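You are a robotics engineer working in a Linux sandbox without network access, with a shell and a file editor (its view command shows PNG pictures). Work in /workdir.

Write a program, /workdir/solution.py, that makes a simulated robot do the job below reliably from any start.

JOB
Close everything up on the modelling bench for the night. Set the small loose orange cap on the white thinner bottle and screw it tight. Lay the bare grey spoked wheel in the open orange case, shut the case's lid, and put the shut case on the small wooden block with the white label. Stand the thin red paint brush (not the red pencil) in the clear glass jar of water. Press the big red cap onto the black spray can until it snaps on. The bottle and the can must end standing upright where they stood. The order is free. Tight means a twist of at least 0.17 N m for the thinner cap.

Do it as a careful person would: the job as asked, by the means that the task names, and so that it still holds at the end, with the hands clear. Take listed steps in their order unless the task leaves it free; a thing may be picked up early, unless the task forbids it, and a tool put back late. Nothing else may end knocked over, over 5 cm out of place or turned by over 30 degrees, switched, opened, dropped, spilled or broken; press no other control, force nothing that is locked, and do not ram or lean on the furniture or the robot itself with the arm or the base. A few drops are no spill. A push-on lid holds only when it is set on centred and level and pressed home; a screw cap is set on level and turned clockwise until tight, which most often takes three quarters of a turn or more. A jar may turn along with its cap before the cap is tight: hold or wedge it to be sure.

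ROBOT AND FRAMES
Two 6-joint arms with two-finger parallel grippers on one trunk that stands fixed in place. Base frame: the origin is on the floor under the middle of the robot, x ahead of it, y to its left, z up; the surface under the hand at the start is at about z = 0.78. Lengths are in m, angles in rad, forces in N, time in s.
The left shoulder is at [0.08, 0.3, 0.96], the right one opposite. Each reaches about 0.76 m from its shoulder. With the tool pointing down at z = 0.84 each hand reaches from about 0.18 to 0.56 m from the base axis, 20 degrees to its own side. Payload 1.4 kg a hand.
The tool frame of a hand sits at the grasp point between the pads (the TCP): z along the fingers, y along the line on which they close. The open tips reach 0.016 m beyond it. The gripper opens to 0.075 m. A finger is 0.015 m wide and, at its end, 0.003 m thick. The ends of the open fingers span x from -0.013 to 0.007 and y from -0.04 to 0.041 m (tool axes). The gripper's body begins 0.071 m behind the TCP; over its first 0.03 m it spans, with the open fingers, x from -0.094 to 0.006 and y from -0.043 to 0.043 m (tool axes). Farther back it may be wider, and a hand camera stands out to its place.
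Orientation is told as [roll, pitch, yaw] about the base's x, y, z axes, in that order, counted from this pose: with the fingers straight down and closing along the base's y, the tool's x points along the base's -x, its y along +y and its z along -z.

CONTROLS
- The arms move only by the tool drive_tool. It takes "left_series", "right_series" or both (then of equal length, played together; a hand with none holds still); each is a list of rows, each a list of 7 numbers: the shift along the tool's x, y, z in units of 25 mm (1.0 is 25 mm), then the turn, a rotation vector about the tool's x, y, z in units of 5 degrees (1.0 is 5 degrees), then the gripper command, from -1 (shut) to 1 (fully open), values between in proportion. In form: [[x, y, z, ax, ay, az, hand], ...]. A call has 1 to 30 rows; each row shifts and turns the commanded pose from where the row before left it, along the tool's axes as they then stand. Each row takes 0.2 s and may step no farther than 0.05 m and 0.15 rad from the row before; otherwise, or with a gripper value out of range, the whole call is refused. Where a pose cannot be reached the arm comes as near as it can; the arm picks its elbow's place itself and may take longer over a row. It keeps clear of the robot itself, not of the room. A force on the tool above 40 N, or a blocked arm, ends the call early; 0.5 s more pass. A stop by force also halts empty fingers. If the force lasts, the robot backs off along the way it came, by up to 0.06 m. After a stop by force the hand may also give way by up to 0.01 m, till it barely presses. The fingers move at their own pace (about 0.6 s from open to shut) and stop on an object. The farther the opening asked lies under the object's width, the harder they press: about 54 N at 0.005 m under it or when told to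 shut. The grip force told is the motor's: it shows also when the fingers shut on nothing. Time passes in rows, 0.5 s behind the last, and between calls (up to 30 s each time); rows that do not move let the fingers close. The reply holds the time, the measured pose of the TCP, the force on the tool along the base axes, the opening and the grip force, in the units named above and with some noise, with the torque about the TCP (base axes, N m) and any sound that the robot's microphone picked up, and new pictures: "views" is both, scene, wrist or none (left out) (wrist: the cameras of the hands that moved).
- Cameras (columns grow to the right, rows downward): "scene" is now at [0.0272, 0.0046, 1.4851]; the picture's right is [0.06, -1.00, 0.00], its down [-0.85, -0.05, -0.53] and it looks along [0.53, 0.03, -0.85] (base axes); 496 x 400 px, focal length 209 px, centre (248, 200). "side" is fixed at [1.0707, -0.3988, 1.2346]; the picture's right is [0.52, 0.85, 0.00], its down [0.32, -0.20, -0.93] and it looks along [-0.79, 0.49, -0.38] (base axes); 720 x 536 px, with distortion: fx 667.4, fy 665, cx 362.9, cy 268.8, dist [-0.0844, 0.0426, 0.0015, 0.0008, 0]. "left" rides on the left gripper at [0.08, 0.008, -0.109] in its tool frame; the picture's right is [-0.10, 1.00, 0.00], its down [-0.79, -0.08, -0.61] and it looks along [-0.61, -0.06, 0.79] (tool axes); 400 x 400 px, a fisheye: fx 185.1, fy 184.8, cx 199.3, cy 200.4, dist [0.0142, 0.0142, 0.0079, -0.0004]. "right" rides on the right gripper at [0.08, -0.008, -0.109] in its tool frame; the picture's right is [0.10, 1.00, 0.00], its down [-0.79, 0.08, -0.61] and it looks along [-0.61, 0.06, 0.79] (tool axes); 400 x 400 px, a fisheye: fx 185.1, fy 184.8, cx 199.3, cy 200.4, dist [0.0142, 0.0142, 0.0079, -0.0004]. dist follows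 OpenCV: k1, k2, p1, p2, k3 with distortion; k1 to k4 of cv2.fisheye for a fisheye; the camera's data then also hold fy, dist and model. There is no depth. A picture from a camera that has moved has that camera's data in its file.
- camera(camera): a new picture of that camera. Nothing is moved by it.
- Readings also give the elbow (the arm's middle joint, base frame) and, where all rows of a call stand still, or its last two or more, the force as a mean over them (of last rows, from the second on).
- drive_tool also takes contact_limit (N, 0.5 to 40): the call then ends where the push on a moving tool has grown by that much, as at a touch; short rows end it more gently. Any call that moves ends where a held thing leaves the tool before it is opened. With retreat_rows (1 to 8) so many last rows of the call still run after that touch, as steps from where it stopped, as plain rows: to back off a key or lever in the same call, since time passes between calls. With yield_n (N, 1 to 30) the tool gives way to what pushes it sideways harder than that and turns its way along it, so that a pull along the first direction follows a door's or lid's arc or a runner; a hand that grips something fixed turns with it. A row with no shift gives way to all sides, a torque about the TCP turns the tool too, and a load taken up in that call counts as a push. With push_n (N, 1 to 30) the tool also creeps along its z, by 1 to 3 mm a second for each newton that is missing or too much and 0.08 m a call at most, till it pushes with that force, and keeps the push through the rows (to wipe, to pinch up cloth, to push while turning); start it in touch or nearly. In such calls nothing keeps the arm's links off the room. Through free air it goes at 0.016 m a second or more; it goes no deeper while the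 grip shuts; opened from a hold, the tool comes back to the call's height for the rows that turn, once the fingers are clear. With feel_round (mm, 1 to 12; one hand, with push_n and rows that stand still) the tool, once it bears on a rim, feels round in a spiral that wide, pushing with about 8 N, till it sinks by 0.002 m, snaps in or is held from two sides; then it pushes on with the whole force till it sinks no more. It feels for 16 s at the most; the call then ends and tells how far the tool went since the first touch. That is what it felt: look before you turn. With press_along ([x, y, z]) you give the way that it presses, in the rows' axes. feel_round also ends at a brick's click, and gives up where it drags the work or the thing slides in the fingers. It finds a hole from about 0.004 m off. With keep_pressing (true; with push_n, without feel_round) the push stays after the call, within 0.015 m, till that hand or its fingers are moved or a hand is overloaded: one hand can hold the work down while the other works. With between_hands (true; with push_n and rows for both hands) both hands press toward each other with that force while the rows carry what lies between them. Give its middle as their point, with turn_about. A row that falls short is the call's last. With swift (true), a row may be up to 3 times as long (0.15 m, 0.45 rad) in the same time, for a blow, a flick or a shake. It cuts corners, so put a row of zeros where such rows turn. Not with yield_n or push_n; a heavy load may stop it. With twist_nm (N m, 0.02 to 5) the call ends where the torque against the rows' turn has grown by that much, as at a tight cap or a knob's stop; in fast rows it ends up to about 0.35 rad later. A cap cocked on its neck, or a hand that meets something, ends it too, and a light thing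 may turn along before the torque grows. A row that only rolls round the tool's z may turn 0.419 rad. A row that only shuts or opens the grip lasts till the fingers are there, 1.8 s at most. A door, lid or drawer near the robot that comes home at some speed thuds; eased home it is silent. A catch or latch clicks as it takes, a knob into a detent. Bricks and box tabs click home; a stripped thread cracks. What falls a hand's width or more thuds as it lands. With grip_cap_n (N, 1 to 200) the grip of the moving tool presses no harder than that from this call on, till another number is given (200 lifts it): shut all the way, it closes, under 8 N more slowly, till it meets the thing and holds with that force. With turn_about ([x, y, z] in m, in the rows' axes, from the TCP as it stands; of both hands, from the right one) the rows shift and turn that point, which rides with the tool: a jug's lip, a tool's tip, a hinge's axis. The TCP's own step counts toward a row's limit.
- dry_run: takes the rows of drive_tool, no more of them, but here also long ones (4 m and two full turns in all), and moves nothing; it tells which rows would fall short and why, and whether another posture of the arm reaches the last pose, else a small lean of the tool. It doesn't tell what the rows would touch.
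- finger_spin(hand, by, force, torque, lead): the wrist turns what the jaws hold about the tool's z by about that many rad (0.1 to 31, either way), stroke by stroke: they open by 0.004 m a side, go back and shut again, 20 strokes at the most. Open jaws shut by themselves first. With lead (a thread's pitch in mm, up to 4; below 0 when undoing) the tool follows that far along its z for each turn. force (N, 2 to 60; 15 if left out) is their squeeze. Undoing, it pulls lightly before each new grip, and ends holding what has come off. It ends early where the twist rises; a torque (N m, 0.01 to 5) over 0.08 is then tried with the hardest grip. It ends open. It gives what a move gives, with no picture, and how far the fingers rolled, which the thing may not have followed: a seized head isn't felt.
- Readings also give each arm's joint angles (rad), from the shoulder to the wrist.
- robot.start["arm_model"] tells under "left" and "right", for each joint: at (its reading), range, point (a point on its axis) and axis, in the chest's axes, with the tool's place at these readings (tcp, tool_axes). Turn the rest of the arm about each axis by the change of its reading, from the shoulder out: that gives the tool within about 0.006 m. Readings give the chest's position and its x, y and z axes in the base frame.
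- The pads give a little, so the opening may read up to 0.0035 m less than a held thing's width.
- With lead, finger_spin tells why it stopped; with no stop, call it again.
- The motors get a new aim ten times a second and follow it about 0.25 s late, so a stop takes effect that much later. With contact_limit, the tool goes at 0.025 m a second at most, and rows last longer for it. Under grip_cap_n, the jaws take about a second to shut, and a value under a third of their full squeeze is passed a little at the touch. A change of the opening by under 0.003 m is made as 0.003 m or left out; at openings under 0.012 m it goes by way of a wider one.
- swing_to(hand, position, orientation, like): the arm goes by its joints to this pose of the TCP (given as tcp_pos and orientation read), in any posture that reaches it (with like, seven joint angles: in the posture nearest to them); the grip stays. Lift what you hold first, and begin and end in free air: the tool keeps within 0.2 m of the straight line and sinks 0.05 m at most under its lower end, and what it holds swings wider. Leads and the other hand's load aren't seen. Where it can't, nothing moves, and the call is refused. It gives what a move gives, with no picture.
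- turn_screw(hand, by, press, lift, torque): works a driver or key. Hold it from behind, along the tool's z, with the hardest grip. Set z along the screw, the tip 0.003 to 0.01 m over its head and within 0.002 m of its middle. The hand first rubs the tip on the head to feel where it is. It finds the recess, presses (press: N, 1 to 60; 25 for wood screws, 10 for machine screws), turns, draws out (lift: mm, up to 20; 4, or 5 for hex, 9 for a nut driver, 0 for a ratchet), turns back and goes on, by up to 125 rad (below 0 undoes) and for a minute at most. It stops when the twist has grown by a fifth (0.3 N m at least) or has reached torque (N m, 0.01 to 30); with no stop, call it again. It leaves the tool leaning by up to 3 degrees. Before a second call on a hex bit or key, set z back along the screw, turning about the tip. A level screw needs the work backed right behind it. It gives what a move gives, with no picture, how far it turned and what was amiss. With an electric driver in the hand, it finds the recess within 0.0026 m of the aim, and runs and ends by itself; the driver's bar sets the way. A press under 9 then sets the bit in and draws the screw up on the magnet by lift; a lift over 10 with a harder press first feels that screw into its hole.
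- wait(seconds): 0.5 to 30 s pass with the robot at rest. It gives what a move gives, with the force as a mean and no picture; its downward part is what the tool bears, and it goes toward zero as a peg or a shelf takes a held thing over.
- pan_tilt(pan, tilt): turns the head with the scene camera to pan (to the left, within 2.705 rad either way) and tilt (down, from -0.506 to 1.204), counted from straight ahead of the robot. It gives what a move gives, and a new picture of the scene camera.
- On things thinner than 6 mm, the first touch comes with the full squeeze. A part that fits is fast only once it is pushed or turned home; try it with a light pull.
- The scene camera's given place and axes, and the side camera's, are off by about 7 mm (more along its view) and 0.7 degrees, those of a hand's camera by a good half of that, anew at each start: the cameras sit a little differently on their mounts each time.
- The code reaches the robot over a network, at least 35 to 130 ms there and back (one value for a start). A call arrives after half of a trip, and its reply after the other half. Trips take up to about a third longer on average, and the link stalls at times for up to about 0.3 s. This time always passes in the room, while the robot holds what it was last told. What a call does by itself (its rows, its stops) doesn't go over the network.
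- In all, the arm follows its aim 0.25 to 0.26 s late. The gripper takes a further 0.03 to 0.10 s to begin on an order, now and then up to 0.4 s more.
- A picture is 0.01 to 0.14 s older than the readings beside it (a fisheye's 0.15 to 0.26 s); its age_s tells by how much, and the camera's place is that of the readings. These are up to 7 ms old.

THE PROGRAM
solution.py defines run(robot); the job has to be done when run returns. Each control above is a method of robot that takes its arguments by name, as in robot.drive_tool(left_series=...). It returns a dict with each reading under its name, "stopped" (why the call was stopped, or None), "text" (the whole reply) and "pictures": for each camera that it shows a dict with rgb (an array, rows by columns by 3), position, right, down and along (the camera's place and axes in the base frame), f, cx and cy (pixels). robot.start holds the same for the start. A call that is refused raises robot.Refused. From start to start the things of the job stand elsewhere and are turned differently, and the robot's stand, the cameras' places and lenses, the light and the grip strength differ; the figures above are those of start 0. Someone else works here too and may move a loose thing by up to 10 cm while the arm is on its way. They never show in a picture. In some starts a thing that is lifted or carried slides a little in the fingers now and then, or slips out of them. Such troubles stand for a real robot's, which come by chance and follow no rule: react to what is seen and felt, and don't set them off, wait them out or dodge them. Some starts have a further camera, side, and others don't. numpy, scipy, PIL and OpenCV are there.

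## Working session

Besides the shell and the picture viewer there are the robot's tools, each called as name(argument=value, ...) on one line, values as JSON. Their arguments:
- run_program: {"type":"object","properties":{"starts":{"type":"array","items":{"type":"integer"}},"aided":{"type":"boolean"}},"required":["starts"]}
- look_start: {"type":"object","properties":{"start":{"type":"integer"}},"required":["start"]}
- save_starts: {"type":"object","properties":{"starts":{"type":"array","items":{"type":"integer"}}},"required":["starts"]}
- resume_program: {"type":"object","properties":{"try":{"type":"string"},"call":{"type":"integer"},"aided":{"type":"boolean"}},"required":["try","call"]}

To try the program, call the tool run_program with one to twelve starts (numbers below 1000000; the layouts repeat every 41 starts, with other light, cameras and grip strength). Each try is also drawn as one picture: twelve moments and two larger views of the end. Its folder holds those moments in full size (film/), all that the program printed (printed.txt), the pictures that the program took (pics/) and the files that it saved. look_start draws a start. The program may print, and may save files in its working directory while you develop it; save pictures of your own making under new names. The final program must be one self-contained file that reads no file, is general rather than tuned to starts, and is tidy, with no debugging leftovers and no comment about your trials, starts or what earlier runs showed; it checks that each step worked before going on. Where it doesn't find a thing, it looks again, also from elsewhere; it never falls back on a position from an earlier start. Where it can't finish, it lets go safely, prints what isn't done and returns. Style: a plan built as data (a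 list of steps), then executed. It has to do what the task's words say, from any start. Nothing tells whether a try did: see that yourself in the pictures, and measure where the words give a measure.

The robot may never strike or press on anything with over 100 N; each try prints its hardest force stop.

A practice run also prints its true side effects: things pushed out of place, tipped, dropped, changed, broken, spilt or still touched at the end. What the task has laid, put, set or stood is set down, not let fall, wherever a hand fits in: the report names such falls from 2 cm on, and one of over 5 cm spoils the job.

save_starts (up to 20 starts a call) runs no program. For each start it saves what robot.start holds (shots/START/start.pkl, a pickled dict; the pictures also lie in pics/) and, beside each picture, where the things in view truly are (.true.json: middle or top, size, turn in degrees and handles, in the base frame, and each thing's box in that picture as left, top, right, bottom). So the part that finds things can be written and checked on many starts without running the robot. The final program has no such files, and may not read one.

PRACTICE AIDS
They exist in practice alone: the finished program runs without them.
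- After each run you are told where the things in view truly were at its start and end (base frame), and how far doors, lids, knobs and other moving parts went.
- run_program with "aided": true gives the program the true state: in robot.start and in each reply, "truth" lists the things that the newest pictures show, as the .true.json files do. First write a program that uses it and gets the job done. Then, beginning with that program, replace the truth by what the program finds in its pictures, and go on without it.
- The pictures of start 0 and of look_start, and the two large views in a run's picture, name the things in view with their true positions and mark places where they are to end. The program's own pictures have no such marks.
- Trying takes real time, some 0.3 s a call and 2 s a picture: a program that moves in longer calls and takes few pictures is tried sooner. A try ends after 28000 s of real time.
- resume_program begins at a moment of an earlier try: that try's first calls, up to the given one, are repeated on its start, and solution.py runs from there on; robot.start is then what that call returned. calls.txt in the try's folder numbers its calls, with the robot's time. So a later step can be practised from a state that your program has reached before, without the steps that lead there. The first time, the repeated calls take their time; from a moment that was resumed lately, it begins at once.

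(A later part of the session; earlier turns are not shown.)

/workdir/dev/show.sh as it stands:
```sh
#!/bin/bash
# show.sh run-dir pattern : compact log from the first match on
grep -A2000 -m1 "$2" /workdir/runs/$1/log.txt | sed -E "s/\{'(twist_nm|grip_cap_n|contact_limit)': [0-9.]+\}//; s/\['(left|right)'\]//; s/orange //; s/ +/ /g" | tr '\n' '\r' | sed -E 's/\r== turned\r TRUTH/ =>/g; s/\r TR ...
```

run_program(starts=[6,12,31,36,18,29,22,15], aided=true)

```text
start 6: the program ran to its end; ended at 115 s after 57 calls; force stops 0; side effects: none; picture: runs/021_start6/film.png
truly, at the start (base frame, m): thinner bottle middle [0.408, -0.1, 0.838], turned 137.0 degrees; grey spoked wheel middle [0.282, -0.145, 0.787], turned -119.0 degrees; parts case top [0.376, 0.034, 0.782], turned 88.0 degrees; parts case lid middle [0.335, 0.036, 0.839], turned to 100.0 degrees (shut 0.0, open 115.0); orange parts case middle [0.376, 0.034, 0.792], turned 88.0 degrees; wooden display base middle [0.525, -0.04, 0.789], turned 0.0 degrees; red paint brush middle [0.313, 0.273, 0.783], turned -164.0 degrees; rinsing jar middle [0.63, 0.039, 0.822], turned 19.0 degrees; spray can middle [0.461, 0.081, 0.869], turned -91.0 degrees; thinner cap middle [0.46, -0.27, 0.787], turned -90.0 degrees; lid middle [0.5, 0.21, 0.806], turned -90.0 degrees; timer dial middle [0.575, -0.385, 0.828], turned to 0.0 degrees (shut 0.0, open 355.0); kitchen timer middle [0.575, -0.385, 0.797], turned -90.0 degrees; black computer mouse middle [0.63, -0.269, 0.801], turned -87.0 degrees; steel parts dish middle [0.595, -0.505, 0.801], turned -90.0 degrees; wooden stirrer middle [0.557, 0.555, 0.781], turned -88.0 degrees
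truly, at the end (base frame, m): thinner bottle middle [0.409, -0.1, 0.838], turned 137.0 degrees; grey spoked wheel middle [0.282, -0.145, 0.787], turned -119.0 degrees; parts case top [0.373, 0.034, 0.782], turned 88.0 degrees; parts case lid middle [0.331, 0.035, 0.839], turned to 100.5 degrees (shut 0.0, open 115.0); orange parts case middle [0.373, 0.034, 0.792], turned 88.0 degrees; wooden display base middle [0.525, -0.04, 0.789], turned 0.0 degrees; red paint brush middle [0.313, 0.273, 0.783], turned -164.0 degrees; rinsing jar middle [0.63, 0.039, 0.822], turned 19.0 degrees; spray can middle [0.461, 0.081, 0.869], turned -91.0 degrees; thinner cap middle [0.409, -0.1, 0.895], turned 9.0 degrees; lid middle [0.5, 0.21, 0.806], turned -90.0 degrees; instruction sheet middle [0.36, -0.67, 0.78], its own corners [[0.267, -0.825, 0.78], [0.474, -0.81, 0.78], [0.453, -0.515, 0.78], [0.246, -0.53, 0.781]], 100% lying open; grey model engine middle [0.724, 0.015, 0.796], turned -88.0 degrees; narrow sprue middle [0.698, 0.207, 0.787], turned -90.0 degrees; curved black tubing middle [0.761, -0.079, 0.784]; left mouse button middle [0.653, -0.25, 0.81], turned to -0.0 degrees (shut 0.0, open 2.0)
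truly, parts that move: parts case lid turns from 0 (shut) to 115 (open) degrees: 100 at the start, 100 to 100.5 on the way, 100.5 at the end; timer dial turns from 0 (shut) to 355 (open) degrees: 0 at the start, 0 to 0 on the way, 0 at the end; left mouse button turns from 0 (shut) to 2 (open) degrees: -0 at the start, -0 to -0 on the way, -0 at the end; right mouse button turns from 0 (shut) to 2 (open) degrees: -0 at the start, -0 to -0 on the way, -0 at the end; tweezer leg turns from 0 (shut) to 6 (open) degrees: -0 at the start, -0 to -0 on the way, -0 at the end; nipper handle turns from 0 (shut) to 18 (open) degrees: -0 at the start, -0 to -0 on the way, -0 at the end; lamp head turns from -25 (shut) to 45 (open) degrees: 0 at the start, 0 to 0 on the way, 0 at the end
lay_wheel no way to carry the case
lay_wheel the case is not between the fingers
crash

start 12: the program ran to its end; ended at 161 s after 94 calls; force stops 0; side effects: case tipped; case is still touched; picture: runs/021_start12/film.png
truly, at the start (base frame, m): thinner bottle middle [0.461, -0.115, 0.838], turned -147.0 degrees; grey spoked wheel middle [0.347, -0.099, 0.787], turned -158.0 degrees; parts case top [0.324, -0.005, 0.782], turned 164.0 degrees; parts case lid middle [0.313, -0.045, 0.839], turned to 100.0 degrees (shut 0.0, open 115.0); orange parts case middle [0.324, -0.005, 0.792], turned 164.0 degrees; wooden display base middle [0.517, 0.03, 0.79], turned -47.0 degrees; red paint brush middle [0.301, 0.303, 0.783], turned 114.0 degrees; rinsing jar middle [0.61, 0.2, 0.822], turned -90.0 degrees; spray can middle [0.402, 0.221, 0.869], turned -88.0 degrees; lid middle [0.5, 0.26, 0.806], turned -90.0 degrees; thinner cap middle [0.46, -0.22, 0.787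], turned -90.0 degrees; timer dial middle [0.575, -0.335, 0.828], turned to 0.0 degrees (shut 0.0, open 355.0); kitchen timer middle [0.575, -0.335, 0.797], turned -90.0 degrees; narrow sprue middle [0.698, 0.257, 0.787], turned -90.0 degrees; black computer mouse middle [0.63, -0.219, 0.801], turned -87.0 degrees; steel parts dish middle [0.595, -0.455, 0.801], turned -90.0 degrees
truly, at the end (base frame, m): thinner bottle middle [0.461, -0.114, 0.838], turned -146.0 degrees; grey spoked wheel middle [0.341, 0.011, 0.81], turned -12.0 degrees; parts case top [0.34, 0.003, 0.808], turned 163.0 degrees; parts case lid middle [0.346, 0.023, 0.82], turned to -0.0 degrees (shut 0.0, open 115.0); orange parts case middle [0.342, 0.011, 0.814], turned 163.0 degrees; wooden display base middle [0.517, 0.03, 0.79], turned -47.0 degrees; red paint brush middle [0.301, 0.303, 0.783], turned 114.0 degrees; rinsing jar middle [0.61, 0.2, 0.822], turned -90.0 degrees; spray can middle [0.402, 0.221, 0.869], turned -88.0 degrees; thinner cap middle [0.461, -0.114, 0.895], turned -69.0 degrees; lid middle [0.5, 0.26, 0.806], turned -90.0 degrees; wooden stirrer middle [0.557, 0.605, 0.781], turned -88.0 degrees; black computer mouse middle [0.63, -0.219, 0.801], turned -87.0 degrees; left mouse button middle [0.653, -0.2, 0.81], turned to -0.0 degrees (shut 0.0, open 2.0); yellow paint brush middle [0.592, 0.591, 0.782], turned -96.0 degrees; grey model engine middle [0.724, 0.065, 0.796], turned -88.0 degrees
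truly, parts that move: parts case lid turns from 0 (shut) to 115 (open) degrees: 100 at the start, -0 to 100 on the way, -0 at the end; timer dial turns from 0 (shut) to 355 (open) degrees: 0 at the start, 0 to 0 on the way, 0 at the end; lamp head turns from -25 (shut) to 45 (open) degrees: 0 at the start, 0 to 0 on the way, 0 at the end; left mouse button turns from 0 (shut) to 2 (open) degrees: -0 at the start, -0 to -0 on the way, -0 at the end; right mouse button turns from 0 (shut) to 2 (open) degrees: -0 at the start, -0 to -0 on the way, -0 at the end; tweezer leg turns from 0 (shut) to 6 (open) degrees: -0 at the start, -0 to -0 on the way, -0 at the end; nipper handle turns from 0 (shut) to 18 (open) degrees: -0 at the start, -0 to -0 on the way, -0 at the end
put_case the case is not between the fingers
crash

start 31: the program ran to its end; ended at 421 s after 244 calls; force stops 0; side effects: none; picture: runs/021_start31/film.png
truly, at the start (base frame, m): thinner bottle middle [0.438, -0.226, 0.838], turned 133.0 degrees; grey spoked wheel middle [0.364, -0.1, 0.787], turned 106.0 degrees; parts case top [0.563, 0.067, 0.782], turned 76.0 degrees; parts case lid middle [0.523, 0.077, 0.839], turned to 100.0 degrees (shut 0.0, open 115.0); orange parts case middle [0.563, 0.067, 0.792], turned 76.0 degrees; wooden display base middle [0.606, -0.083, 0.789], turned -6.0 degrees; red paint brush middle [0.36, 0.192, 0.783], turned -62.0 degrees; rinsing jar middle [0.726, 0.141, 0.822], turned 168.0 degrees; spray can middle [0.575, 0.17, 0.869], turned -90.0 degrees; thinner cap middle [0.56, -0.22, 0.787], turned -90.0 degrees; lid middle [0.6, 0.26, 0.806], turned -90.0 degrees; timer dial middle [0.675, -0.335, 0.828], turned to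 0.0 degrees (shut 0.0, open 355.0); kitchen timer middle [0.675, -0.335, 0.797], turned -90.0 degrees; instruction sheet middle [0.46, -0.62, 0.78], its own corners [[0.367, -0.775, 0.78], [0.574, -0.76, 0.78], [0.553, -0.465, 0.78], [0.346, -0.48, 0.781]], 100% lying open; steel parts dish middle [0.695, -0.455, 0.801], turned -90.0 degrees; black computer mouse middle [0.73, -0.219, 0.801], turned -87.0 degrees
truly, at the end (base frame, m): thinner bottle middle [0.439, -0.226, 0.838], turned 132.0 degrees; grey spoked wheel middle [0.605, -0.086, 0.805], turned 43.0 degrees; parts case top [0.606, -0.085, 0.798], turned -6.0 degrees; parts case lid middle [0.606, -0.086, 0.822], turned to -0.0 degrees (shut 0.0, open 115.0); orange parts case middle [0.606, -0.085, 0.808], turned -6.0 degrees; wooden display base middle [0.606, -0.083, 0.789], turned -6.0 degrees; red paint brush middle [0.746, 0.145, 0.856], turned -174.0 degrees; rinsing jar middle [0.726, 0.141, 0.822], turned 168.0 degrees; spray can middle [0.575, 0.17, 0.869], turned -90.0 degrees; instruction sheet middle [0.46, -0.62, 0.78], its own corners [[0.367, -0.775, 0.78], [0.574, -0.76, 0.78], [0.553, -0.465, 0.78], [0.346, -0.48, 0.781]], 100% lying open; thinner cap middle [0.439, -0.226, 0.892], turned -61.0 degrees
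truly, parts that move: parts case lid turns from 0 (shut) to 115 (open) degrees: 100 at the start, -0 to 100 on the way, -0 at the end; timer dial turns from 0 (shut) to 355 (open) degrees: 0 at the start, 0 to 0 on the way, 0 at the end; right mouse button turns from 0 (shut) to 2 (open) degrees: -0 at the start, -0 to -0 on the way, -0 at the end; left mouse button turns from 0 (shut) to 2 (open) degrees: -0 at the start, -0 to -0 on the way, -0 at the end; tweezer leg turns from 0 (shut) to 6 (open) degrees: -0 at the start, -0 to -0 on the way, -0 at the end; scroll wheel turns from 0 (shut) to 360 (open) degrees: 0 at the start, 0 to 0 on the way, 0 at the end; lamp head turns from -25 (shut) to 45 (open) degrees: 0 at the start, 0 to 0 on the way, 0 at the end
put_case no way to carry the case

start 36: the program ran to its end; ended at 1335 s after 1395 calls; force stops 0; side effects: none; picture: runs/021_start36/film.png
truly, at the start (base frame, m): thinner bottle middle [0.539, -0.21, 0.838], turned -143.0 degrees; grey spoked wheel middle [0.429, -0.3, 0.787], turned 134.0 degrees; parts case top [0.323, -0.072, 0.782], turned 27.0 degrees; parts case lid middle [0.304, -0.035, 0.839], turned to 100.0 degrees (shut 0.0, open 115.0); orange parts case middle [0.323, -0.072, 0.792], turned 27.0 degrees; wooden display base middle [0.556, -0.088, 0.789], turned -95.0 degrees; red paint brush middle [0.317, 0.123, 0.783], turned -119.0 degrees; rinsing jar middle [0.66, 0.15, 0.822], turned -90.0 degrees; spray can middle [0.46, 0.23, 0.869], turned -178.0 degrees; thinner cap middle [0.51, -0.27, 0.787], turned -90.0 degrees; timer dial middle [0.625, -0.385, 0.828], turned to 0.0 degrees (shut 0.0, open 355.0); kitchen timer middle [0.625, -0.385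, 0.797], turned -90.0 degrees; lid middle [0.55, 0.21, 0.806], turned -90.0 degrees; black computer mouse middle [0.68, -0.269, 0.801], turned -87.0 degrees; right mouse button middle [0.706, -0.285, 0.81], turned to -0.0 degrees (shut 0.0, open 2.0); left mouse button middle [0.703, -0.25, 0.81], turned to -0.0 degrees (shut 0.0, open 2.0)
truly, at the end (base frame, m): thinner bottle middle [0.54, -0.209, 0.838], turned -143.0 degrees; grey spoked wheel middle [0.556, -0.089, 0.806], turned 56.0 degrees; parts case top [0.556, -0.089, 0.799], turned -5.0 degrees; parts case lid middle [0.556, -0.09, 0.822], turned to -0.0 degrees (shut 0.0, open 115.0); orange parts case middle [0.556, -0.089, 0.809], turned -5.0 degrees; wooden display base middle [0.556, -0.088, 0.789], turned -95.0 degrees; red paint brush middle [0.681, 0.154, 0.856], turned -173.0 degrees; rinsing jar middle [0.66, 0.15, 0.822], turned -90.0 degrees; spray can middle [0.46, 0.23, 0.869], turned -178.0 degrees; instruction sheet middle [0.41, -0.67, 0.78], its own corners [[0.317, -0.825, 0.78], [0.524, -0.81, 0.78], [0.503, -0.515, 0.78], [0.296, -0.53, 0.781]], 100% lying open; lid middle [0.46, 0.23, 0.953], turned -50.0 degrees; wooden stirrer middle [0.607, 0.555, 0.781], turned -88.0 degrees
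truly, parts that move: parts case lid turns from 0 (shut) to 115 (open) degrees: 100 at the start, -0 to 100 on the way, -0 at the end; timer dial turns from 0 (shut) to 355 (open) degrees: 0 at the start, 0 to 0 on the way, 0 at the end; right mouse button turns from 0 (shut) to 2 (open) degrees: -0 at the start, -0 to -0 on the way, -0 at the end; left mouse button turns from 0 (shut) to 2 (open) degrees: -0 at the start, -0 to -0 on the way, -0 at the end; tweezer leg turns from 0 (shut) to 6 (open) degrees: -0 at the start, -0 to -0 on the way, -0 at the end; scroll wheel turns from 0 (shut) to 360 (open) degrees: 0 at the start, 0 to 0 on the way, 0 at the end; lamp head turns from -25 (shut) to 45 (open) degrees: 0 at the start, 0 to 0 on the way, 0 at the end
lay_wheel the wheel is not between the fingers
screw_thinner_cap the cap is not between the fingers
screw_thinner_cap the cap does not get tight

start 18: the program ran to its end; ended at 239 s after 138 calls; force stops 0; side effects: primer was pushed out of place; primer/cap is still touched; picture: runs/021_start18/film.png
truly, at the start (base frame, m): thinner bottle middle [0.484, -0.28, 0.838], turned 63.0 degrees; grey spoked wheel middle [0.289, -0.132, 0.787], turned -48.0 degrees; parts case top [0.34, -0.027, 0.782], turned 154.0 degrees; parts case lid middle [0.322, -0.064, 0.839], turned to 100.0 degrees (shut 0.0, open 115.0); orange parts case middle [0.34, -0.027, 0.792], turned 154.0 degrees; wooden display base middle [0.523, -0.093, 0.789], turned 6.0 degrees; red paint brush middle [0.272, 0.269, 0.783], turned -110.0 degrees; rinsing jar middle [0.678, 0.164, 0.822], turned -74.0 degrees; spray can middle [0.417, 0.209, 0.869], turned -97.0 degrees; lid middle [0.5, 0.26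, 0.806], turned -90.0 degrees; instruction sheet middle [0.36, -0.62, 0.78], its own corners [[0.267, -0.775, 0.78], [0.474, -0.76, 0.78], [0.453, -0.465, 0.78], [0.246, -0.48, 0.781]], 100% lying open; tweezer leg middle [0.537, -0.659, 0.784], turned to -0.0 degrees (shut 0.0, open 6.0); steel tweezers middle [0.543, -0.667, 0.784], turned -90.0 degrees; pencil middle [0.6, -0.575, 0.784], turned -2.0 degrees; steel parts dish middle [0.595, -0.455, 0.801], turned -90.0 degrees; timer dial middle [0.575, -0.335, 0.828], turned to 0.0 degrees (shut 0.0, open 355.0)
truly, at the end (base frame, m): thinner bottle middle [0.485, -0.28, 0.838], turned 63.0 degrees; grey spoked wheel middle [0.524, -0.095, 0.806], turned 28.0 degrees; parts case top [0.524, -0.095, 0.799], turned 96.0 degrees; parts case lid middle [0.525, -0.095, 0.822], turned to -0.0 degrees (shut 0.0, open 115.0); orange parts case middle [0.524, -0.095, 0.809], turned 96.0 degrees; wooden display base middle [0.523, -0.093, 0.789], turned 6.0 degrees; red paint brush middle [0.272, 0.269, 0.783], turned -110.0 degrees; rinsing jar middle [0.678, 0.164, 0.822], turned -74.0 degrees; spray can middle [0.226, 0.553, 0.927], turned -30.0 degrees; lid middle [0.25, 0.587, 1.0], turned 45.0 degrees; instruction sheet middle [0.36, -0.62, 0.78], its own corners [[0.267, -0.775, 0.78], [0.474, -0.76, 0.78], [0.453, -0.465, 0.78], [0.246, -0.48, 0.781]], 100% lying open; tweezer leg middle [0.537, -0.659, 0.784], turned to -0.0 degrees (shut 0.0, open 6.0); steel tweezers middle [0.543, -0.667, 0.784], turned -90.0 degrees; wooden stirrer middle [0.557, 0.605, 0.781], turned -88.0 degrees; thinner cap middle [0.485, -0.28, 0.895], turned 120.0 degrees; yellow paint brush middle [0.592, 0.591, 0.782], turned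 -96.0 degrees
truly, parts that move: parts case lid turns from 0 (shut) to 115 (open) degrees: 100 at the start, -0 to 100 on the way, -0 at the end; tweezer leg turns from 0 (shut) to 6 (open) degrees: -0 at the start, -0 to -0 on the way, -0 at the end; timer dial turns from 0 (shut) to 355 (open) degrees: 0 at the start, 0 to 0 on the way, 0 at the end; right mouse button turns from 0 (shut) to 2 (open) degrees: -0 at the start, -0 to -0 on the way, -0 at the end; left mouse button turns from 0 (shut) to 2 (open) degrees: -0 at the start, -0 to -0 on the way, -0 at the end; scroll wheel turns from 0 (shut) to 360 (open) degrees: 0 at the start, 0 to 0 on the way, 0 at the end
cap_can stopped in row 4 (left hand): the arm was blocked; the commanded pose is now the measured one

start 29: the program ran to its end; ended at 170 s after 98 calls; force stops 0; side effects: none; picture: runs/021_start29/film.png
truly, at the start (base frame, m): thinner bottle middle [0.428, -0.094, 0.838], turned -168.0 degrees; grey spoked wheel middle [0.294, -0.133, 0.787], turned 157.0 degrees; parts case top [0.252, -0.009, 0.782], turned -67.0 degrees; parts case lid middle [0.29, 0.007, 0.839], turned to 100.0 degrees (shut 0.0, open 115.0); orange parts case middle [0.252, -0.009, 0.792], turned -67.0 degrees; wooden display base middle [0.461, 0.074, 0.789], turned -8.0 degrees; red paint brush middle [0.319, 0.284, 0.783], turned -6.0 degrees; rinsing jar middle [0.588, 0.093, 0.822], turned 59.0 degrees; spray can middle [0.347, 0.111, 0.869], turned -74.0 degrees; lid middle [0.45, 0.26, 0.806], turned -90.0 degrees; thinner cap middle [0.41, -0.22, 0.787], turned -90.0 degrees; timer dial middle [0.525, -0.335, 0.828], turned to 0.0 degrees (shut 0.0, open 355.0);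 kitchen timer middle [0.525, -0.335, 0.797], turned -90.0 degrees; black computer mouse middle [0.58, -0.219, 0.801], turned -87.0 degrees; right mouse button middle [0.606, -0.235, 0.81], turned to -0.0 degrees (shut 0.0, open 2.0); steel parts dish middle [0.545, -0.455, 0.801], turned -90.0 degrees
truly, at the end (base frame, m): thinner bottle middle [0.428, -0.095, 0.838], turned -168.0 degrees; grey spoked wheel middle [0.461, 0.072, 0.806], turned 104.0 degrees; parts case top [0.461, 0.073, 0.799], turned -104.0 degrees; parts case lid middle [0.46, 0.074, 0.822], turned to -0.0 degrees (shut 0.0, open 115.0); orange parts case middle [0.461, 0.073, 0.809], turned -104.0 degrees; wooden display base middle [0.461, 0.074, 0.789], turned -8.0 degrees; red paint brush middle [0.319, 0.284, 0.783], turned -6.0 degrees; rinsing jar middle [0.588, 0.093, 0.822], turned 59.0 degrees; spray can middle [0.347, 0.111, 0.869], turned -74.0 degrees; lid middle [0.45, 0.26, 0.806], turned -90.0 degrees; thinner cap middle [0.428, -0.095, 0.895], turned -69.0 degrees; grey model engine middle [0.674, 0.065, 0.796], turned -88.0 degrees; narrow sprue middle [0.648, 0.257, 0.787], turned -90.0 degrees; curved black tubing middle [0.711, -0.029, 0.784]; black rubber tyre middle [0.736, 0.172, 0.79]; grey engine plate middle [0.738, -0.014, 0.784], turned -90.0 degrees
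truly, parts that move: parts case lid turns from 0 (shut) to 115 (open) degrees: 100 at the start, -0 to 100 on the way, -0 at the end; timer dial turns from 0 (shut) to 355 (open) degrees: 0 at the start, 0 to 0 on the way, 0 at the end; right mouse button turns from 0 (shut) to 2 (open) degrees: -0 at the start, -0 to -0 on the way, -0 at the end; left mouse button turns from 0 (shut) to 2 (open) degrees: -0 at the start, -0 to -0 on the way, -0 at the end; scroll wheel turns from 0 (shut) to 360 (open) degrees: 0 at the start, 0 to 0 on the way, 0 at the end; tweezer leg turns from 0 (shut) to 6 (open) degrees: -0 at the start, -0 to -0 on the way, -0 at the end
cap_can the right arm does not reach there
crash

start 22: the program ran to its end; ended at 441 s after 278 calls; force stops 0; side effects: none; picture: runs/021_start22/film.png
truly, at the start (base frame, m): thinner bottle middle [0.382, -0.255, 0.838], turned 83.0 degrees; grey spoked wheel middle [0.288, -0.145, 0.787], turned -129.0 degrees; parts case top [0.381, -0.035, 0.782], turned 145.0 degrees; parts case lid middle [0.358, -0.069, 0.839], turned to 100.0 degrees (shut 0.0, open 115.0); orange parts case middle [0.381, -0.035, 0.792], turned 145.0 degrees; wooden display base middle [0.514, 0.01, 0.789], turned -168.0 degrees; red paint brush middle [0.313, 0.175, 0.783], turned 13.0 degrees; rinsing jar middle [0.649, 0.132, 0.822], turned 162.0 degrees; spray can middle [0.463, 0.141, 0.869], turned -179.0 degrees; lid middle [0.5, 0.26, 0.806], turned -90.0 degrees; thinner cap middle [0.46, -0.22, 0.787], turned -90.0 degrees; timer dial middle [0.575, -0.335, 0.828], turned to 0.0 degrees (shut 0.0, open 355.0); kitchen timer middle [0.575, -0.335, 0.797], turned -90.0 degrees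; narrow sprue middle [0.698, 0.257, 0.787], turned -90.0 degrees; steel parts dish middle [0.595, -0.455, 0.801], turned -90.0 degrees; instruction sheet middle [0.36, -0.62, 0.78], its own corners [[0.267, -0.775, 0.78], [0.474, -0.76, 0.78], [0.453, -0.465, 0.78], [0.246, -0.48, 0.781]], 100% lying open
truly, at the end (base frame, m): thinner bottle middle [0.385, -0.255, 0.838], turned 83.0 degrees; grey spoked wheel middle [0.512, 0.01, 0.805], turned 8.0 degrees; parts case top [0.513, 0.01, 0.798], turned -167.0 degrees; parts case lid middle [0.512, 0.011, 0.822], turned to -0.0 degrees (shut 0.0, open 115.0); orange parts case middle [0.513, 0.01, 0.808], turned -167.0 degrees; wooden display base middle [0.514, 0.01, 0.789], turned -168.0 degrees; red paint brush middle [0.313, 0.175, 0.783], turned 13.0 degrees; rinsing jar middle [0.649, 0.132, 0.822], turned 162.0 degrees; spray can middle [0.463, 0.141, 0.869], turned -179.0 degrees; instruction sheet middle [0.36, -0.62, 0.78], its own corners [[0.267, -0.775, 0.78], [0.474, -0.76, 0.78], [0.453, -0.465, 0.78], [0.246, -0.48, 0.781]], 100% lying open; thinner cap middle [0.385, -0.255, 0.892], turned 29.0 degrees; tweezer leg middle [0.537, -0.659, 0.784], turned to -0.0 degrees (shut 0.0, open 6.0); wooden stirrer middle [0.557, 0.605, 0.781], turned -88.0 degrees; steel tweezers middle [0.543, -0.667, 0.784], turned -90.0 degrees; yellow paint brush middle [0.592, 0.591, 0.782], turned -96.0 degrees; pencil middle [0.6, -0.575, 0.784], turned -2.0 degrees
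truly, parts that move: parts case lid turns from 0 (shut) to 115 (open) degrees: 100 at the start, -0 to 100 on the way, -0 at the end; timer dial turns from 0 (shut) to 355 (open) degrees: 0 at the start, 0 to 0 on the way, 0 at the end; lamp head turns from -25 (shut) to 45 (open) degrees: 0 at the start, 0 to 0 on the way, 0 at the end; right mouse button turns from 0 (shut) to 2 (open) degrees: -0 at the start, -0 to -0 on the way, -0 at the end; left mouse button turns from 0 (shut) to 2 (open) degrees: -0 at the start, -0 to -0 on the way, -0 at the end; tweezer leg turns from 0 (shut) to 6 (open) degrees: -0 at the start, -0 to -0 on the way, -0 at the end; scroll wheel turns from 0 (shut) to 360 (open) degrees: 0 at the start, 0 to 0 on the way, 0 at the end
stand_brush the brush is not in the hand
stand_brush the brush is not in the hand

start 15: the program ran to its end; ended at 354 s after 208 calls; force stops 1, the hardest at 40 N; side effects: none; picture: runs/021_start15/film.png
truly, at the start (base frame, m): thinner bottle middle [0.394, -0.104, 0.838], turned -180.0 degrees; grey spoked wheel middle [0.259, -0.25, 0.787], turned -101.0 degrees; parts case top [0.238, 0.108, 0.782], turned 57.0 degrees; parts case lid middle [0.203, 0.13, 0.839], turned to 100.0 degrees (shut 0.0, open 115.0); orange parts case middle [0.238, 0.108, 0.792], turned 57.0 degrees; wooden display base middle [0.407, 0.025, 0.789], turned -94.0 degrees; red paint brush middle [0.315, 0.298, 0.783], turned 71.0 degrees; rinsing jar middle [0.589, 0.072, 0.822], turned 32.0 degrees; spray can middle [0.377, 0.158, 0.869], turned -104.0 degrees; lid middle [0.45, 0.26, 0.806], turned -90.0 degrees; thinner cap middle [0.41, -0.22, 0.787], turned -90.0 degrees;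 timer dial middle [0.525, -0.335, 0.828], turned to 0.0 degrees (shut 0.0, open 355.0); kitchen timer middle [0.525, -0.335, 0.797], turned -90.0 degrees; black computer mouse middle [0.58, -0.219, 0.801], turned -87.0 degrees; right mouse button middle [0.606, -0.235, 0.81], turned to -0.0 degrees (shut 0.0, open 2.0); steel parts dish middle [0.545, -0.455, 0.801], turned -90.0 degrees
truly, at the end (base frame, m): thinner bottle middle [0.401, -0.103, 0.838], turned 178.0 degrees; grey spoked wheel middle [0.235, 0.102, 0.789], turned -143.0 degrees; parts case top [0.236, 0.103, 0.782], turned 58.0 degrees; parts case lid middle [0.237, 0.102, 0.806], turned to -0.0 degrees (shut 0.0, open 115.0); orange parts case middle [0.236, 0.103, 0.792], turned 58.0 degrees; wooden display base middle [0.407, 0.025, 0.789], turned -94.0 degrees; red paint brush middle [0.595, 0.052, 0.856], turned 109.0 degrees; rinsing jar middle [0.589, 0.072, 0.822], turned 32.0 degrees; spray can middle [0.377, 0.158, 0.869], turned -104.0 degrees; instruction sheet middle [0.31, -0.62, 0.78], its own corners [[0.217, -0.775, 0.78], [0.424, -0.76, 0.78], [0.403, -0.465, 0.78], [0.196, -0.48, 0.781]], 100% lying open; tweezer leg middle [0.487, -0.659, 0.784], turned to -0.0 degrees (shut 0.0, open 6.0); wooden stirrer middle [0.507, 0.605, 0.781], turned -88.0 degrees; yellow paint brush middle [0.542, 0.591, 0.782], turned -96.0 degrees; pencil middle [0.55, -0.575, 0.784], turned -2.0 degrees; steel parts dish middle [0.545, -0.455, 0.801], turned -90.0 degrees; blue paint brush middle [0.581, 0.615, 0.783], turned -85.0 degrees
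truly, parts that move: parts case lid turns from 0 (shut) to 115 (open) degrees: 100 at the start, -0 to 100 on the way, -0 at the end; timer dial turns from 0 (shut) to 355 (open) degrees: 0 at the start, 0 to 0 on the way, 0 at the end; right mouse button turns from 0 (shut) to 2 (open) degrees: -0 at the start, -0 to -0 on the way, -0 at the end; left mouse button turns from 0 (shut) to 2 (open) degrees: -0 at the start, -0 to -0 on the way, -0 at the end; scroll wheel turns from 0 (shut) to 360 (open) degrees: 0 at the start, 0 to 0 on the way, 0 at the end; tweezer leg turns from 0 (shut) to 6 (open) degrees: -0 at the start, -0 to -0 on the way, -0 at the end; lamp head turns from -25 (shut) to 45 (open) degrees: 0 at the start, 0 to 0 on the way, 0 at the end
shut_case the lid does not shut
shut_case stopped in row 6 (left hand): the force on the tool passed its limit at 40 N (the readings are from after the stop); the commanded pose is now the measured one
put_case no way to carry the case
put_case no way to carry the case
```

```bash
cd /workdir; echo "--6"; dev/show.sh 021_start6 "===== lay_wheel" 40 190 | grep -v "^ #.*n2 .*g0 $" | tail -22; echo "--12"; dev/show.sh 021_start12 "===== put_case" 24 190 | grep -v "^ #.*n2 .*g0 $"
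```

```text
--6
 #51 t108.4 l n4 p[408.1 27. 815.4] F[-0. -0. 1.] M[0.05 0.03 0.02] w24.8 g0 
 #53 t110.4 l n2 p[405.1 28.8 811.1] F[ 1. -1. 1.] M[ 0.02 0.05 -0.04] w24.8 g0  => case [376 34 792] y88.0 t0 
 #54 t111.8 l n3 p[404.3 29.2 808.4] F[ 2. -2. 1.] M[-0.02 0.03 -0.02] w1.3 g53 
TROUBLE the case is not between the fingers
 #55 t112.8 l n2 p[404.3 29.3 808.4] F[ 1. -2. 1.] M[ 0. 0.04 -0.02] w1.3 g52  => bottle [ 409 -100 838] y137.0 t0 | cap [ 409 -100 895] y9.0 t0 | can [461 81 869] y-91.0 t0 | red cap [500 2
 #56 t114.2 l n3 p[404.3 29.9 808.5] F[-2. 1. 0.] M[ 0.01 -0.02 0.04] w30.2 g0 
 #57 t115.3 l n3 p[404.4 29.3 836.6] F[ 0. 1. -2.] M[-0.03 -0.08 -0.04] w30.2 g0 
CRASH bs(rig, set_thinner_cap, lay_wheel, shut_case, put_case, cap_can, stand_brush, screw_thinner_cap)
 ~~~~^^^^^^^^^^^^^^^^^^^^^^^^^^^^^^^^^^^^^^^^^^^^^^^^^^^^^^^^^^^^^^^^^^^^^^^^^^^^^^^^^^^^^^^^^^^^^^^
 File "solution.py", line 1325, in jobs
 h.load = None; rig.grip(h, max(h.width + 0.01, 0.03)); rig.slide(h, shifted(h.pose, UP * 0.03)); rig.park(h)
 ~~~~~~~~^^^
 File "solution.py", line 718, in park
 self.travel(hand, self.parking(hand))
 ~~~~~~~~~~~^^^^^^^^^^^^^^^^^^^^^^^^^^
 File "solution.py", line 714, in travel
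 self.drive({hand: hand.paced(self.route(hand, goal))})
 ~~~~~~~~~~^^^^^^^^^^^^
 File "solution.py", line 708, in route
 raise Trouble("no free way for the %s arm" % hand.side)
<run_path>.Trouble: no free way for the left arm

--12
===== put_case
plan case 0.55 right q [ 58. 31. 108. 34. 29. 73.] [34. 49. 75. 29. -5. -7.]
 #65 t133.8 r n16 p[295.8 -5.9 848.6] F[-1. -3. 0.] M[0.11 0.05 0.01] w74.6 g0 
 #66 t134.7 r n2 p[295.9 -5.8 848.7] F[-1. -4. 0.] M[0.05 0.03 0.05] w74.6 g0  => case [326 -3 792] y164.0 t0 
 #67 t135.9 r n3 p[296. -4.9 829.5] F[-2. -5. 1.] M[0.08 0.02 0.05] w74.6 g0 
 #70 t138.9 r n2 p[297.1 -5.8 830.4] F[-1. -2. -1.] M[0.03 0.04 0.08] w74.6 g0  => case [326 -3 792] y164.0 t0 
 #71 t140.1 r n4 p[301.9 3. 818.9] F[0. 0. 5.] M[0.02 0. 0.04] w74.6 g0 {'right hand out of reach, approached as far as the arm can': "row 3 (row 3: the arm would meet the robot's body; shor
 #72 t140.8 r n3 p[302. 3.1 818.9] F[0. 0. 5.] M[-0.01 0.03 0.06] w74.6 g0 {'right hand out of reach, approached as far as the arm can': "row 1 (row 1: the arm would meet the robot's body; s
 #73 t141.6 r n3 p[302. 3.1 818.9] F[ 1. -0. 4.] M[0.01 0.04 0.08] w74.6 g0 {'right hand out of reach, approached as far as the arm can': "row 1 (row 1: the arm would meet the robot's body; 
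 #74 t142.4 r n3 p[302. 3.1 818.8] F[-1. 0. 4.] M[0.03 0.04 0.06] w74.6 g0 {'right hand out of reach, approached as far as the arm can': "row 1 (row 1: the arm would meet the robot's body; s
 #75 t143.2 r n3 p[302. 3.2 818.8] F[-0. 0. 5.] M[-0.02 0.01 0.05] w74.6 g1 {'right hand out of reach, approached as far as the arm can': "row 1 (row 1: the arm would meet the robot's body; 
 #76 t144.2 r n2 p[302. 3.2 818.7] F[0. 0. 4.] M[-0.03 0.03 0.09] w74.6 g0  => case [328 4 803] y164.0 t22 
 #77 t144.9 r n2 p[302.1 3.2 818.7] F[-0. 0. 4.] M[0.03 0.03 0.06] w74.6 g1 {'right hand out of reach, approached as far as the arm can': "row 1 (row 1: the arm would meet the robot's body; 
 #78 t145.7 r n2 p[302.1 3.2 818.6] F[0. 0. 4.] M[-0.02 0.02 0.06] w74.6 g0 {'right hand out of reach, approached as far as the arm can': "row 1 (row 1: the arm would meet the robot's body; 
 #79 t146.5 r n2 p[302.1 3.2 818.6] F[0. 1. 4.] M[0.01 0.06 0.06] w74.6 g0 {'right hand out of reach, approached as far as the arm can': "row 1 (row 1: the arm would meet the robot's body; s
 #80 t147.3 r n2 p[302.1 3.3 818.5] F[-0. -0. 4.] M[0.03 0.06 0.03] w74.6 g0 {'right hand out of reach, approached as far as the arm can': "row 1 (row 1: the arm would meet the robot's body;
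 #81 t148.2 r n2 p[302.1 3.3 818.5] F[-0. 0. 4.] M[0.01 0.05 0.06] w74.6 g0  => case [329 4 804] y164.0 t23 
 #82 t149.1 r n2 p[302.1 3.3 818.4] F[-0. -0. 4.] M[0.02 0.05 0.07] w74.6 g0 {'right hand out of reach, approached as far as the arm can': "row 1 (row 1: the arm would meet the robot's body;
 #83 t149.8 r n2 p[302.1 3.3 818.4] F[-0. -1. 4.] M[0.03 0.06 0.05] w74.6 g0 {'right hand out of reach, approached as far as the arm can': "row 1 (row 1: the arm would meet the robot's body;
 #84 t150.6 r n2 p[302.1 3.3 818.4] F[ 0. -0. 4.] M[0.03 0.05 0.04] w74.6 g0 {'right hand out of reach, approached as far as the arm can': "row 1 (row 1: the arm would meet the robot's body;
 #85 t151.4 r n2 p[302.3 3.4 818.5] F[ 0. -0. 5.] M[0. 0.06 0.06] w74.6 g0 {'right hand out of reach, approached as far as the arm can': "row 1 (row 1: the arm would meet the robot's body; s
 #86 t152.4 r n2 p[302.3 3.4 818.5] F[-0. 0. 4.] M[0. 0.05 0.05] w74.6 g0  => case [329 4 804] y165.0 t24 
```

```bash
cd /workdir; echo "--18"; dev/show.sh 021_start18 "===== cap_can" 60 190 | tail -30 | head -22; echo "--29"; dev/show.sh 021_start29 "===== cap_can" 14 190
```

```text
--18
 #110 t199.1 l n3 p[501. 267. 818.] F[-1. 0. 1.] M[0.02 0.06 0.03] w58.6 g17 
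 #111 t200.5 l n4 p[501.8 267.3 831.3] F[-1. 1. -2.] M[-0.03 -0.09 0. ] w58.6 g16 
 #112 t201.5 l n2 p[501.8 267.3 831.3] F[-0. 0. -2.] M[-0.04 -0.05 0. ] w58.6 g17  => red cap [500 260 819] y-90.0 t0 
 #113 t202.7 l n3 p[501.3 266.6 864.7] F[ 2. 2. -2.] M[ 0. -0.05 0.01] w58.6 g18 
 #114 t209.1 l n29 p[ 410.7 212.4 1014. ] F[-2. 0. 2.] M[0.03 0.15 0.01] w58.6 g17 
 #115 t210.0 l n2 p[ 410.6 212.2 1013.9] F[-1. -0. 2.] M[0.01 0.04 0.01] w58.6 g17  => red cap [ 417 209 1003] y-21.0 t0 | can [417 209 869] y-97.0 t0 
 #116 t211.6 l n2 p[409.4 213.5 999.1] F[-1. -0. 1.] M[0.02 0.03 0.02] w63.7 g24 
 #117 t212.6 l n2 p[409.9 211.9 997.6] F[-2. 1. -2.] M[-0.03 -0.04 0.01] w64.3 g24 
 #118 t213.5 l n2 p[ 410.8 214.1 1002.2] F[ 0. -1. -2.] M[0. 0. 0.04] w64.3 g24 
 #119 t214.5 l n2 p[ 410.6 212.6 1001. ] F[-2. 1. 0.] M[-0.02 0.05 -0.06] w64.3 g24 
 #120 t215.4 l n2 p[ 410.7 213. 1001.1] F[-2. 1. -1.] M[-0.01 0.05 -0.01] w64.3 g24  => red cap [418 211 990] y-21.0 t1 | can [417 209 869] y-97.0 t0 
 #121 t216.4 l n2 p[ 410.6 212. 1001.3] F[-1. 0. -1.] M[ 0.01 0.01 -0.03] w64.3 g24 
 #122 t217.3 l n2 p[ 409.4 209. 1002.1] F[3. 0. 1.] M[-0.01 0.01 -0.03] w64.3 g24 
 #123 t218.3 l n2 p[ 410.5 213.2 1000.9] F[-1. -1. 1.] M[-0.03 0. 0.02] w64.3 g23 
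 #124 t219.3 l n2 p[ 409.7 212.5 1000.5] F[-1. 2. -4.] M[ 0.01 -0.12 -0.09] w64.3 g24 
 #125 t220.2 l n2 p[ 409.8 212.5 1000.5] F[-1. 1. -2.] M[-0.04 -0.04 -0.05] w64.3 g24  => red cap [417 212 989] y-20.0 t0 | can [417 209 869] y-97.0 t0 
 #126 t221.2 l n2 p[ 409.2 209.8 1001. ] F[-2. 2. -2.] M[ 0.04 -0.03 -0.02] w64.3 g24 
 #127 t222.1 l n2 p[ 409.2 209.7 1001. ] F[-1. 1. -2.] M[ 0.02 -0.05 -0.04] w64.3 g25  => red cap [417 209 990] y-21.0 t0 | can [417 209 869] y-97.0 t0 
 #128 t223.3 l n3 p[409.7 210.8 983.8] F[ 0. -1. 1.] M[0.03 0.05 0.07] w64.3 g24 
 #129 t224.3 l n2 p[409.5 209.8 984.9] F[ 3. -0. 0.] M[-0.01 0.06 -0.04] w64.3 g24 
 #130 t225.2 l n2 p[409.5 209.8 984.8] F[ 3. -0. 1.] M[-0.02 0.04 0. ] w64.3 g24  => red cap [417 209 974] y-21.0 t1 | can [417 209 869] y-97.0 t0 
 #131 t227.2 l n7 p[411.6 210.6 965.6] F[-1. 1. 4.] M[0.03 0.17 0.02] w64.3 g24 
--29
===== cap_can
plan red cap 0.42 left q [ 2. 27. 111. 30. 32. 73.] [-33. -8. 118. 34. 3. 10.]
TROUBLE the right arm does not reach there
 #97 t168.4 r n2 p[470.4 86.6 853.1] F[ 1. 2. -1.] M[-0.01 -0.01 -0.02] w74.6 g0  => bottle [428 -95 838] y-168.0 t0 | cap [428 -95 895] y-69.0 t0 | can [347 111 869] y-74.0 t0 | red cap [45
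 #98 t169.6 r n3 p[470.5 86.6 853.2] F[ 2. 2. -0.] M[-0.03 -0.02 0.03] w74.6 g0 
CRASH File "solution.py", line 1310, in run
 main(robot)
 ~~~~^^^^^^^
 File "solution.py", line 1331, in main
 jobs(rig, set_thinner_cap, lay_wheel, shut_case, put_case, cap_can, stand_brush, screw_thinner_cap)
 ~~~~^^^^^^^^^^^^^^^^^^^^^^^^^^^^^^^^^^^^^^^^^^^^^^^^^^^^^^^^^^^^^^^^^^^^^^^^^^^^^^^^^^^^^^^^^^^^^^^
 File "solution.py", line 1325, in jobs
 h.load = None; rig.grip(h, max(h.width + 0.01, 0.03)); rig.slide(h, shifted(h.pose, UP * 0.03)); rig.park(h)
 ~~~~~~~~~^^^^^^^^^^^^^^^^^^^^^^^^^^^^^^^
```

```bash
cd /workdir; for d in runs/021_*; do echo $d $(stat -c %w $d/log.txt | cut -c12-19) $(stat -c %y $d/log.txt | cut -c12-19) $(grep -c '^  #' $d/log.txt) $(ls $d/pics | wc -l); done; echo "--18"; dev/show.sh 021_start18 "#131 " 10 170; echo "--12"; grep -m1 -o "right hand out of reach.*" runs/021_start12/log.txt | cut -c1-400; echo "--6";  dev/show.sh 021_start6 "===== lay_wheel" 12 170 | grep -v "^ #.*n2 .*g0 $"; echo "--15"; dev/show.sh 021_start15 "===== shut_case" 26 170 | grep -v "^ #.*n2 .*g0 $" | cut -c1-170
```

```text
runs/021_start12 11:18:14 11:23:09 94 96
runs/021_start15 11:19:19 11:30:33 200 156
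runs/021_start18 11:19:17 11:26:47 138 120
runs/021_start22 11:19:17 11:32:48 271 172
runs/021_start29 11:18:14 11:23:22 98 100
runs/021_start31 11:19:15 11:32:31 236 166
runs/021_start36 11:18:13 12:08:34 1370 242
runs/021_start6 11:18:13 11:21:49 57 78
--18
 #131 t227.2 l n7 p[411.6 210.6 965.6] F[-1. 1. 4.] M[0.03 0.17 0.02] w64.3 g24 
 #132 t228.6 l n4 p[409.4 211.3 963.8] F[-1. -0. 4.] M[-0.01 0.06 -0.01] w64.3 g24 
 #133 t229.9 l n4 p[408.6 211.3 962.6] F[-0. -0. 8.] M[0.06 0.04 0.01] w64.3 g24 
 #134 t231.3 l n4 p[406.9 211.8 960.5] F[ 2. -1. 11.] M[-0.02 -0.13 0.08] w64.3 g23 
 #135 t233.2 l n4 p[411.7 210.4 963.5] F[ 3. -1. 14.] M[ 0.05 -0.06 0.01] w64.3 g24 STOP row 4 (left): the arm was blocked; {'heard': 'snap', 'stops so far': 1, 'stopped 
TROUBLE stopped in row 4 (left hand): the arm was blocked; the commanded pose is now the measured one
 #136 t234.1 l n2 p[411.8 209.7 963.5] F[ 2. 0. -0.] M[-0.01 -0.13 -0.02] w64.3 g20 {'stops so far': 1}  => bottle [ 485 -280 838] y63.0 t0 | cap [ 485 -280 895] y120.0 t
 #137 t238.3 l n18 p[ 247.3 584.7 1018.5] F[2. 2. 0.] M[ 0.13 -0.09 0.03] w64.3 g21 {'stops so far': 1} 
 #138 t239.4 pan_tilt {'pan': 0.0, 'tilt': 1.0} {'stops so far': 1} ['scene']
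--12
right hand out of reach, approached as far as the arm can': "row 3 (row 3: the arm would meet the robot's body; short by 0.004 m and 0.0 rad)"} 
--6
===== lay_wheel
TROUBLE no way to carry the case
 #40 t84.2 r n2 p[ 409. -100.5 941.6] F[-0. 0. -2.] M[ 0.07 -0.05 -0.03] w44.6 g0  => bottle [ 409 -100 838] y137.0 t0 | cap [ 409 -100 895] y9.0 t0 | can [461 81 869] y-
 #41 t85.6 r n3 p[ 409.3 -100.7 942.8] F[ 1. 1. -1.] M[ 0.04 0.03 -0.03] w54.7 g0 
 #42 t86.8 r n3 p[ 409.6 -101.7 974.7] F[-4. -2. -2.] M[ 0. -0.03 -0.01] w54.7 g0 
 #43 t92.8 r n27 p[ 244.8 -586.6 1022.3] F[ 2. -1. 0.] M[0.03 0.01 0.01] w54.7 g0 
 #44 t93.9 pan_tilt {'pan': 0.0, 'tilt': 1.0} ['scene']
===== lay_wheel
plan case 2.96 left q [-43. 48. 75. 54. -1. 50.] [-38. 10. 136. 32. -1. -97.]
 #45 t98.6 l n18 p[ 434.5 363.1 1120.5] F[-8. -2. -9.] M[ 0.01 -0.01 0.03] w24.8 g0 
 #46 t102.8 l n18 p[406.4 25.5 862.1] F[ 5. -5. 2.] M[0.03 0.07 0. ] w24.8 g0 
 #47 t103.8 l n2 p[405.6 25.9 860.6] F[ 1. -1. 1.] M[-0.04 0.05 0.03] w24.8 g0  => case [376 34 792] y88.0 t0 
--15
===== shut_case
lid plan 0.25318344713979607 right [ 67. 33. 110. 9. 5. 8.] heading -0.0
 #66 t120.3 r n21 p[181.5 131.9 921. ] F[1. 1. 3.] M[-0.1 0.04 -0.02] w0.0 g46 
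 #67 t121.3 r n2 p[181.6 132. 920.6] F[1. 0. 1.] M[-0.06 -0.04 -0.01] w0.0 g46  => case [238 108 792] y57.0 t0 
 #68 t123.3 r n7 p[179.9 129.4 870.5] F[-0. -2. 2.] M[-0.11 0.01 0.01] w0.0 g46 
 #69 t128.4 r n23 p[259.6 83.7 823.8] F[-1. 1. 4.] M[-0.09 0.04 0. ] w0.0 g46 {'heard': 'thud'} 
 #70 t130.0 r n5 p[258.7 82.7 822.5] F[-1. -1. 9.] M[ 0.07 -0.09 -0.03] w0.0 g46 
 lid gap 5.22776422566118
 #71 t131.6 r n5 p[259.1 84.3 824.2] F[0. 1. 3.] M[-0.08 0.04 -0.01] w0.0 g45 
 #72 t133.1 r n5 p[257. 79.4 875. ] F[-1. -0. -2.] M[ 0.02 -0.08 -0.03] w0.0 g46 
TROUBLE the lid does not shut
 #73 t134.1 r n2 p[257. 79.5 875. ] F[ 0. 0. -2.] M[ 0.04 -0.04 0. ] w0.0 g47  => bottle [ 397 -107 838] y-180.0 t0 | cap [ 397 -107 895] y-70.0 t0 | can [377 158 869] y-
 #74 t135.5 r n3 p[257. 79.5 875.2] F[-0. 0. -3.] M[ 0.02 -0.02 -0.01] w29.9 g0 
 #75 t136.6 r n3 p[257.6 78.5 905.1] F[-0. 2. -2.] M[ 0.03 0. -0.04] w29.9 g0 
 #76 t142.2 r n25 p[ 253.2 -573.5 1023.7] F[-3. 5. -4.] M[-0.11 0. -0.07] w29.9 g0 
 #77 t143.2 pan_tilt {'pan': 0.0, 'tilt': 1.0} ['scene']
===== shut_case
lid plan 0.13027391113223724 left [-46. -3. 158. -6. 2. 1.] heading -109.99999999999999
 #78 t147.5 l n19 p[204.3 170.5 947.8] F[ 1. -1. 3.] M[0.05 0.06 0.03] w0.0 g42 {'left hand out of reach, approached as far as the arm can': "row 18 (row 18: the arm woul
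 #79 t148.4 l n2 p[204.2 170.4 947.2] F[ 1. -0. 2.] M[ 0.02 0.06 -0.02] w0.0 g42  => case [240 111 792] y58.0 t0 
 #80 t149.2 l n10 p[204.2 170.4 947.2] F[2. 1. 1.] M[ 0. 0.05 -0.02] w0.0 g42 {'left hand out of reach, approached as far as the arm can': "row 1 (row 1: the arm would me
 #81 t150.0 l n28 p[204.2 170.4 947.1] F[ 2. -0. 2.] M[ 0.08 0.06 -0.05] w0.0 g42 {'left hand out of reach, approached as far as the arm can': "row 1 (row 1: the arm woul
 #82 t151.6 l n8 p[242.2 113.8 828.1] F[-1. 2. 0.] M[-0.06 -0.03 0.05] w0.0 g0 STOP row 6 (left): the force on the tool passed its limit at 40 N (the readings are from af
TROUBLE stopped in row 6 (left hand): the force on the tool passed its limit at 40 N (the readings are from after the stop); the commanded pose is now the measured one
 #83 t152.6 l n2 p[242.2 113.8 828.1] F[0. 1. 0.] M[-0.07 -0.02 0.04] w0.0 g0 {'stops so far': '1, the hardest at 40 N'}  => bottle [ 397 -107 838] y-180.0 t0 | cap [ 397
 #84 t153.9 l n3 p[242.8 113.7 828.5] F[ 0. -0. 0.] M[-0.01 -0.04 0.02] w29.9 g0 {'stops so far': '1, the hardest at 40 N'} 
```

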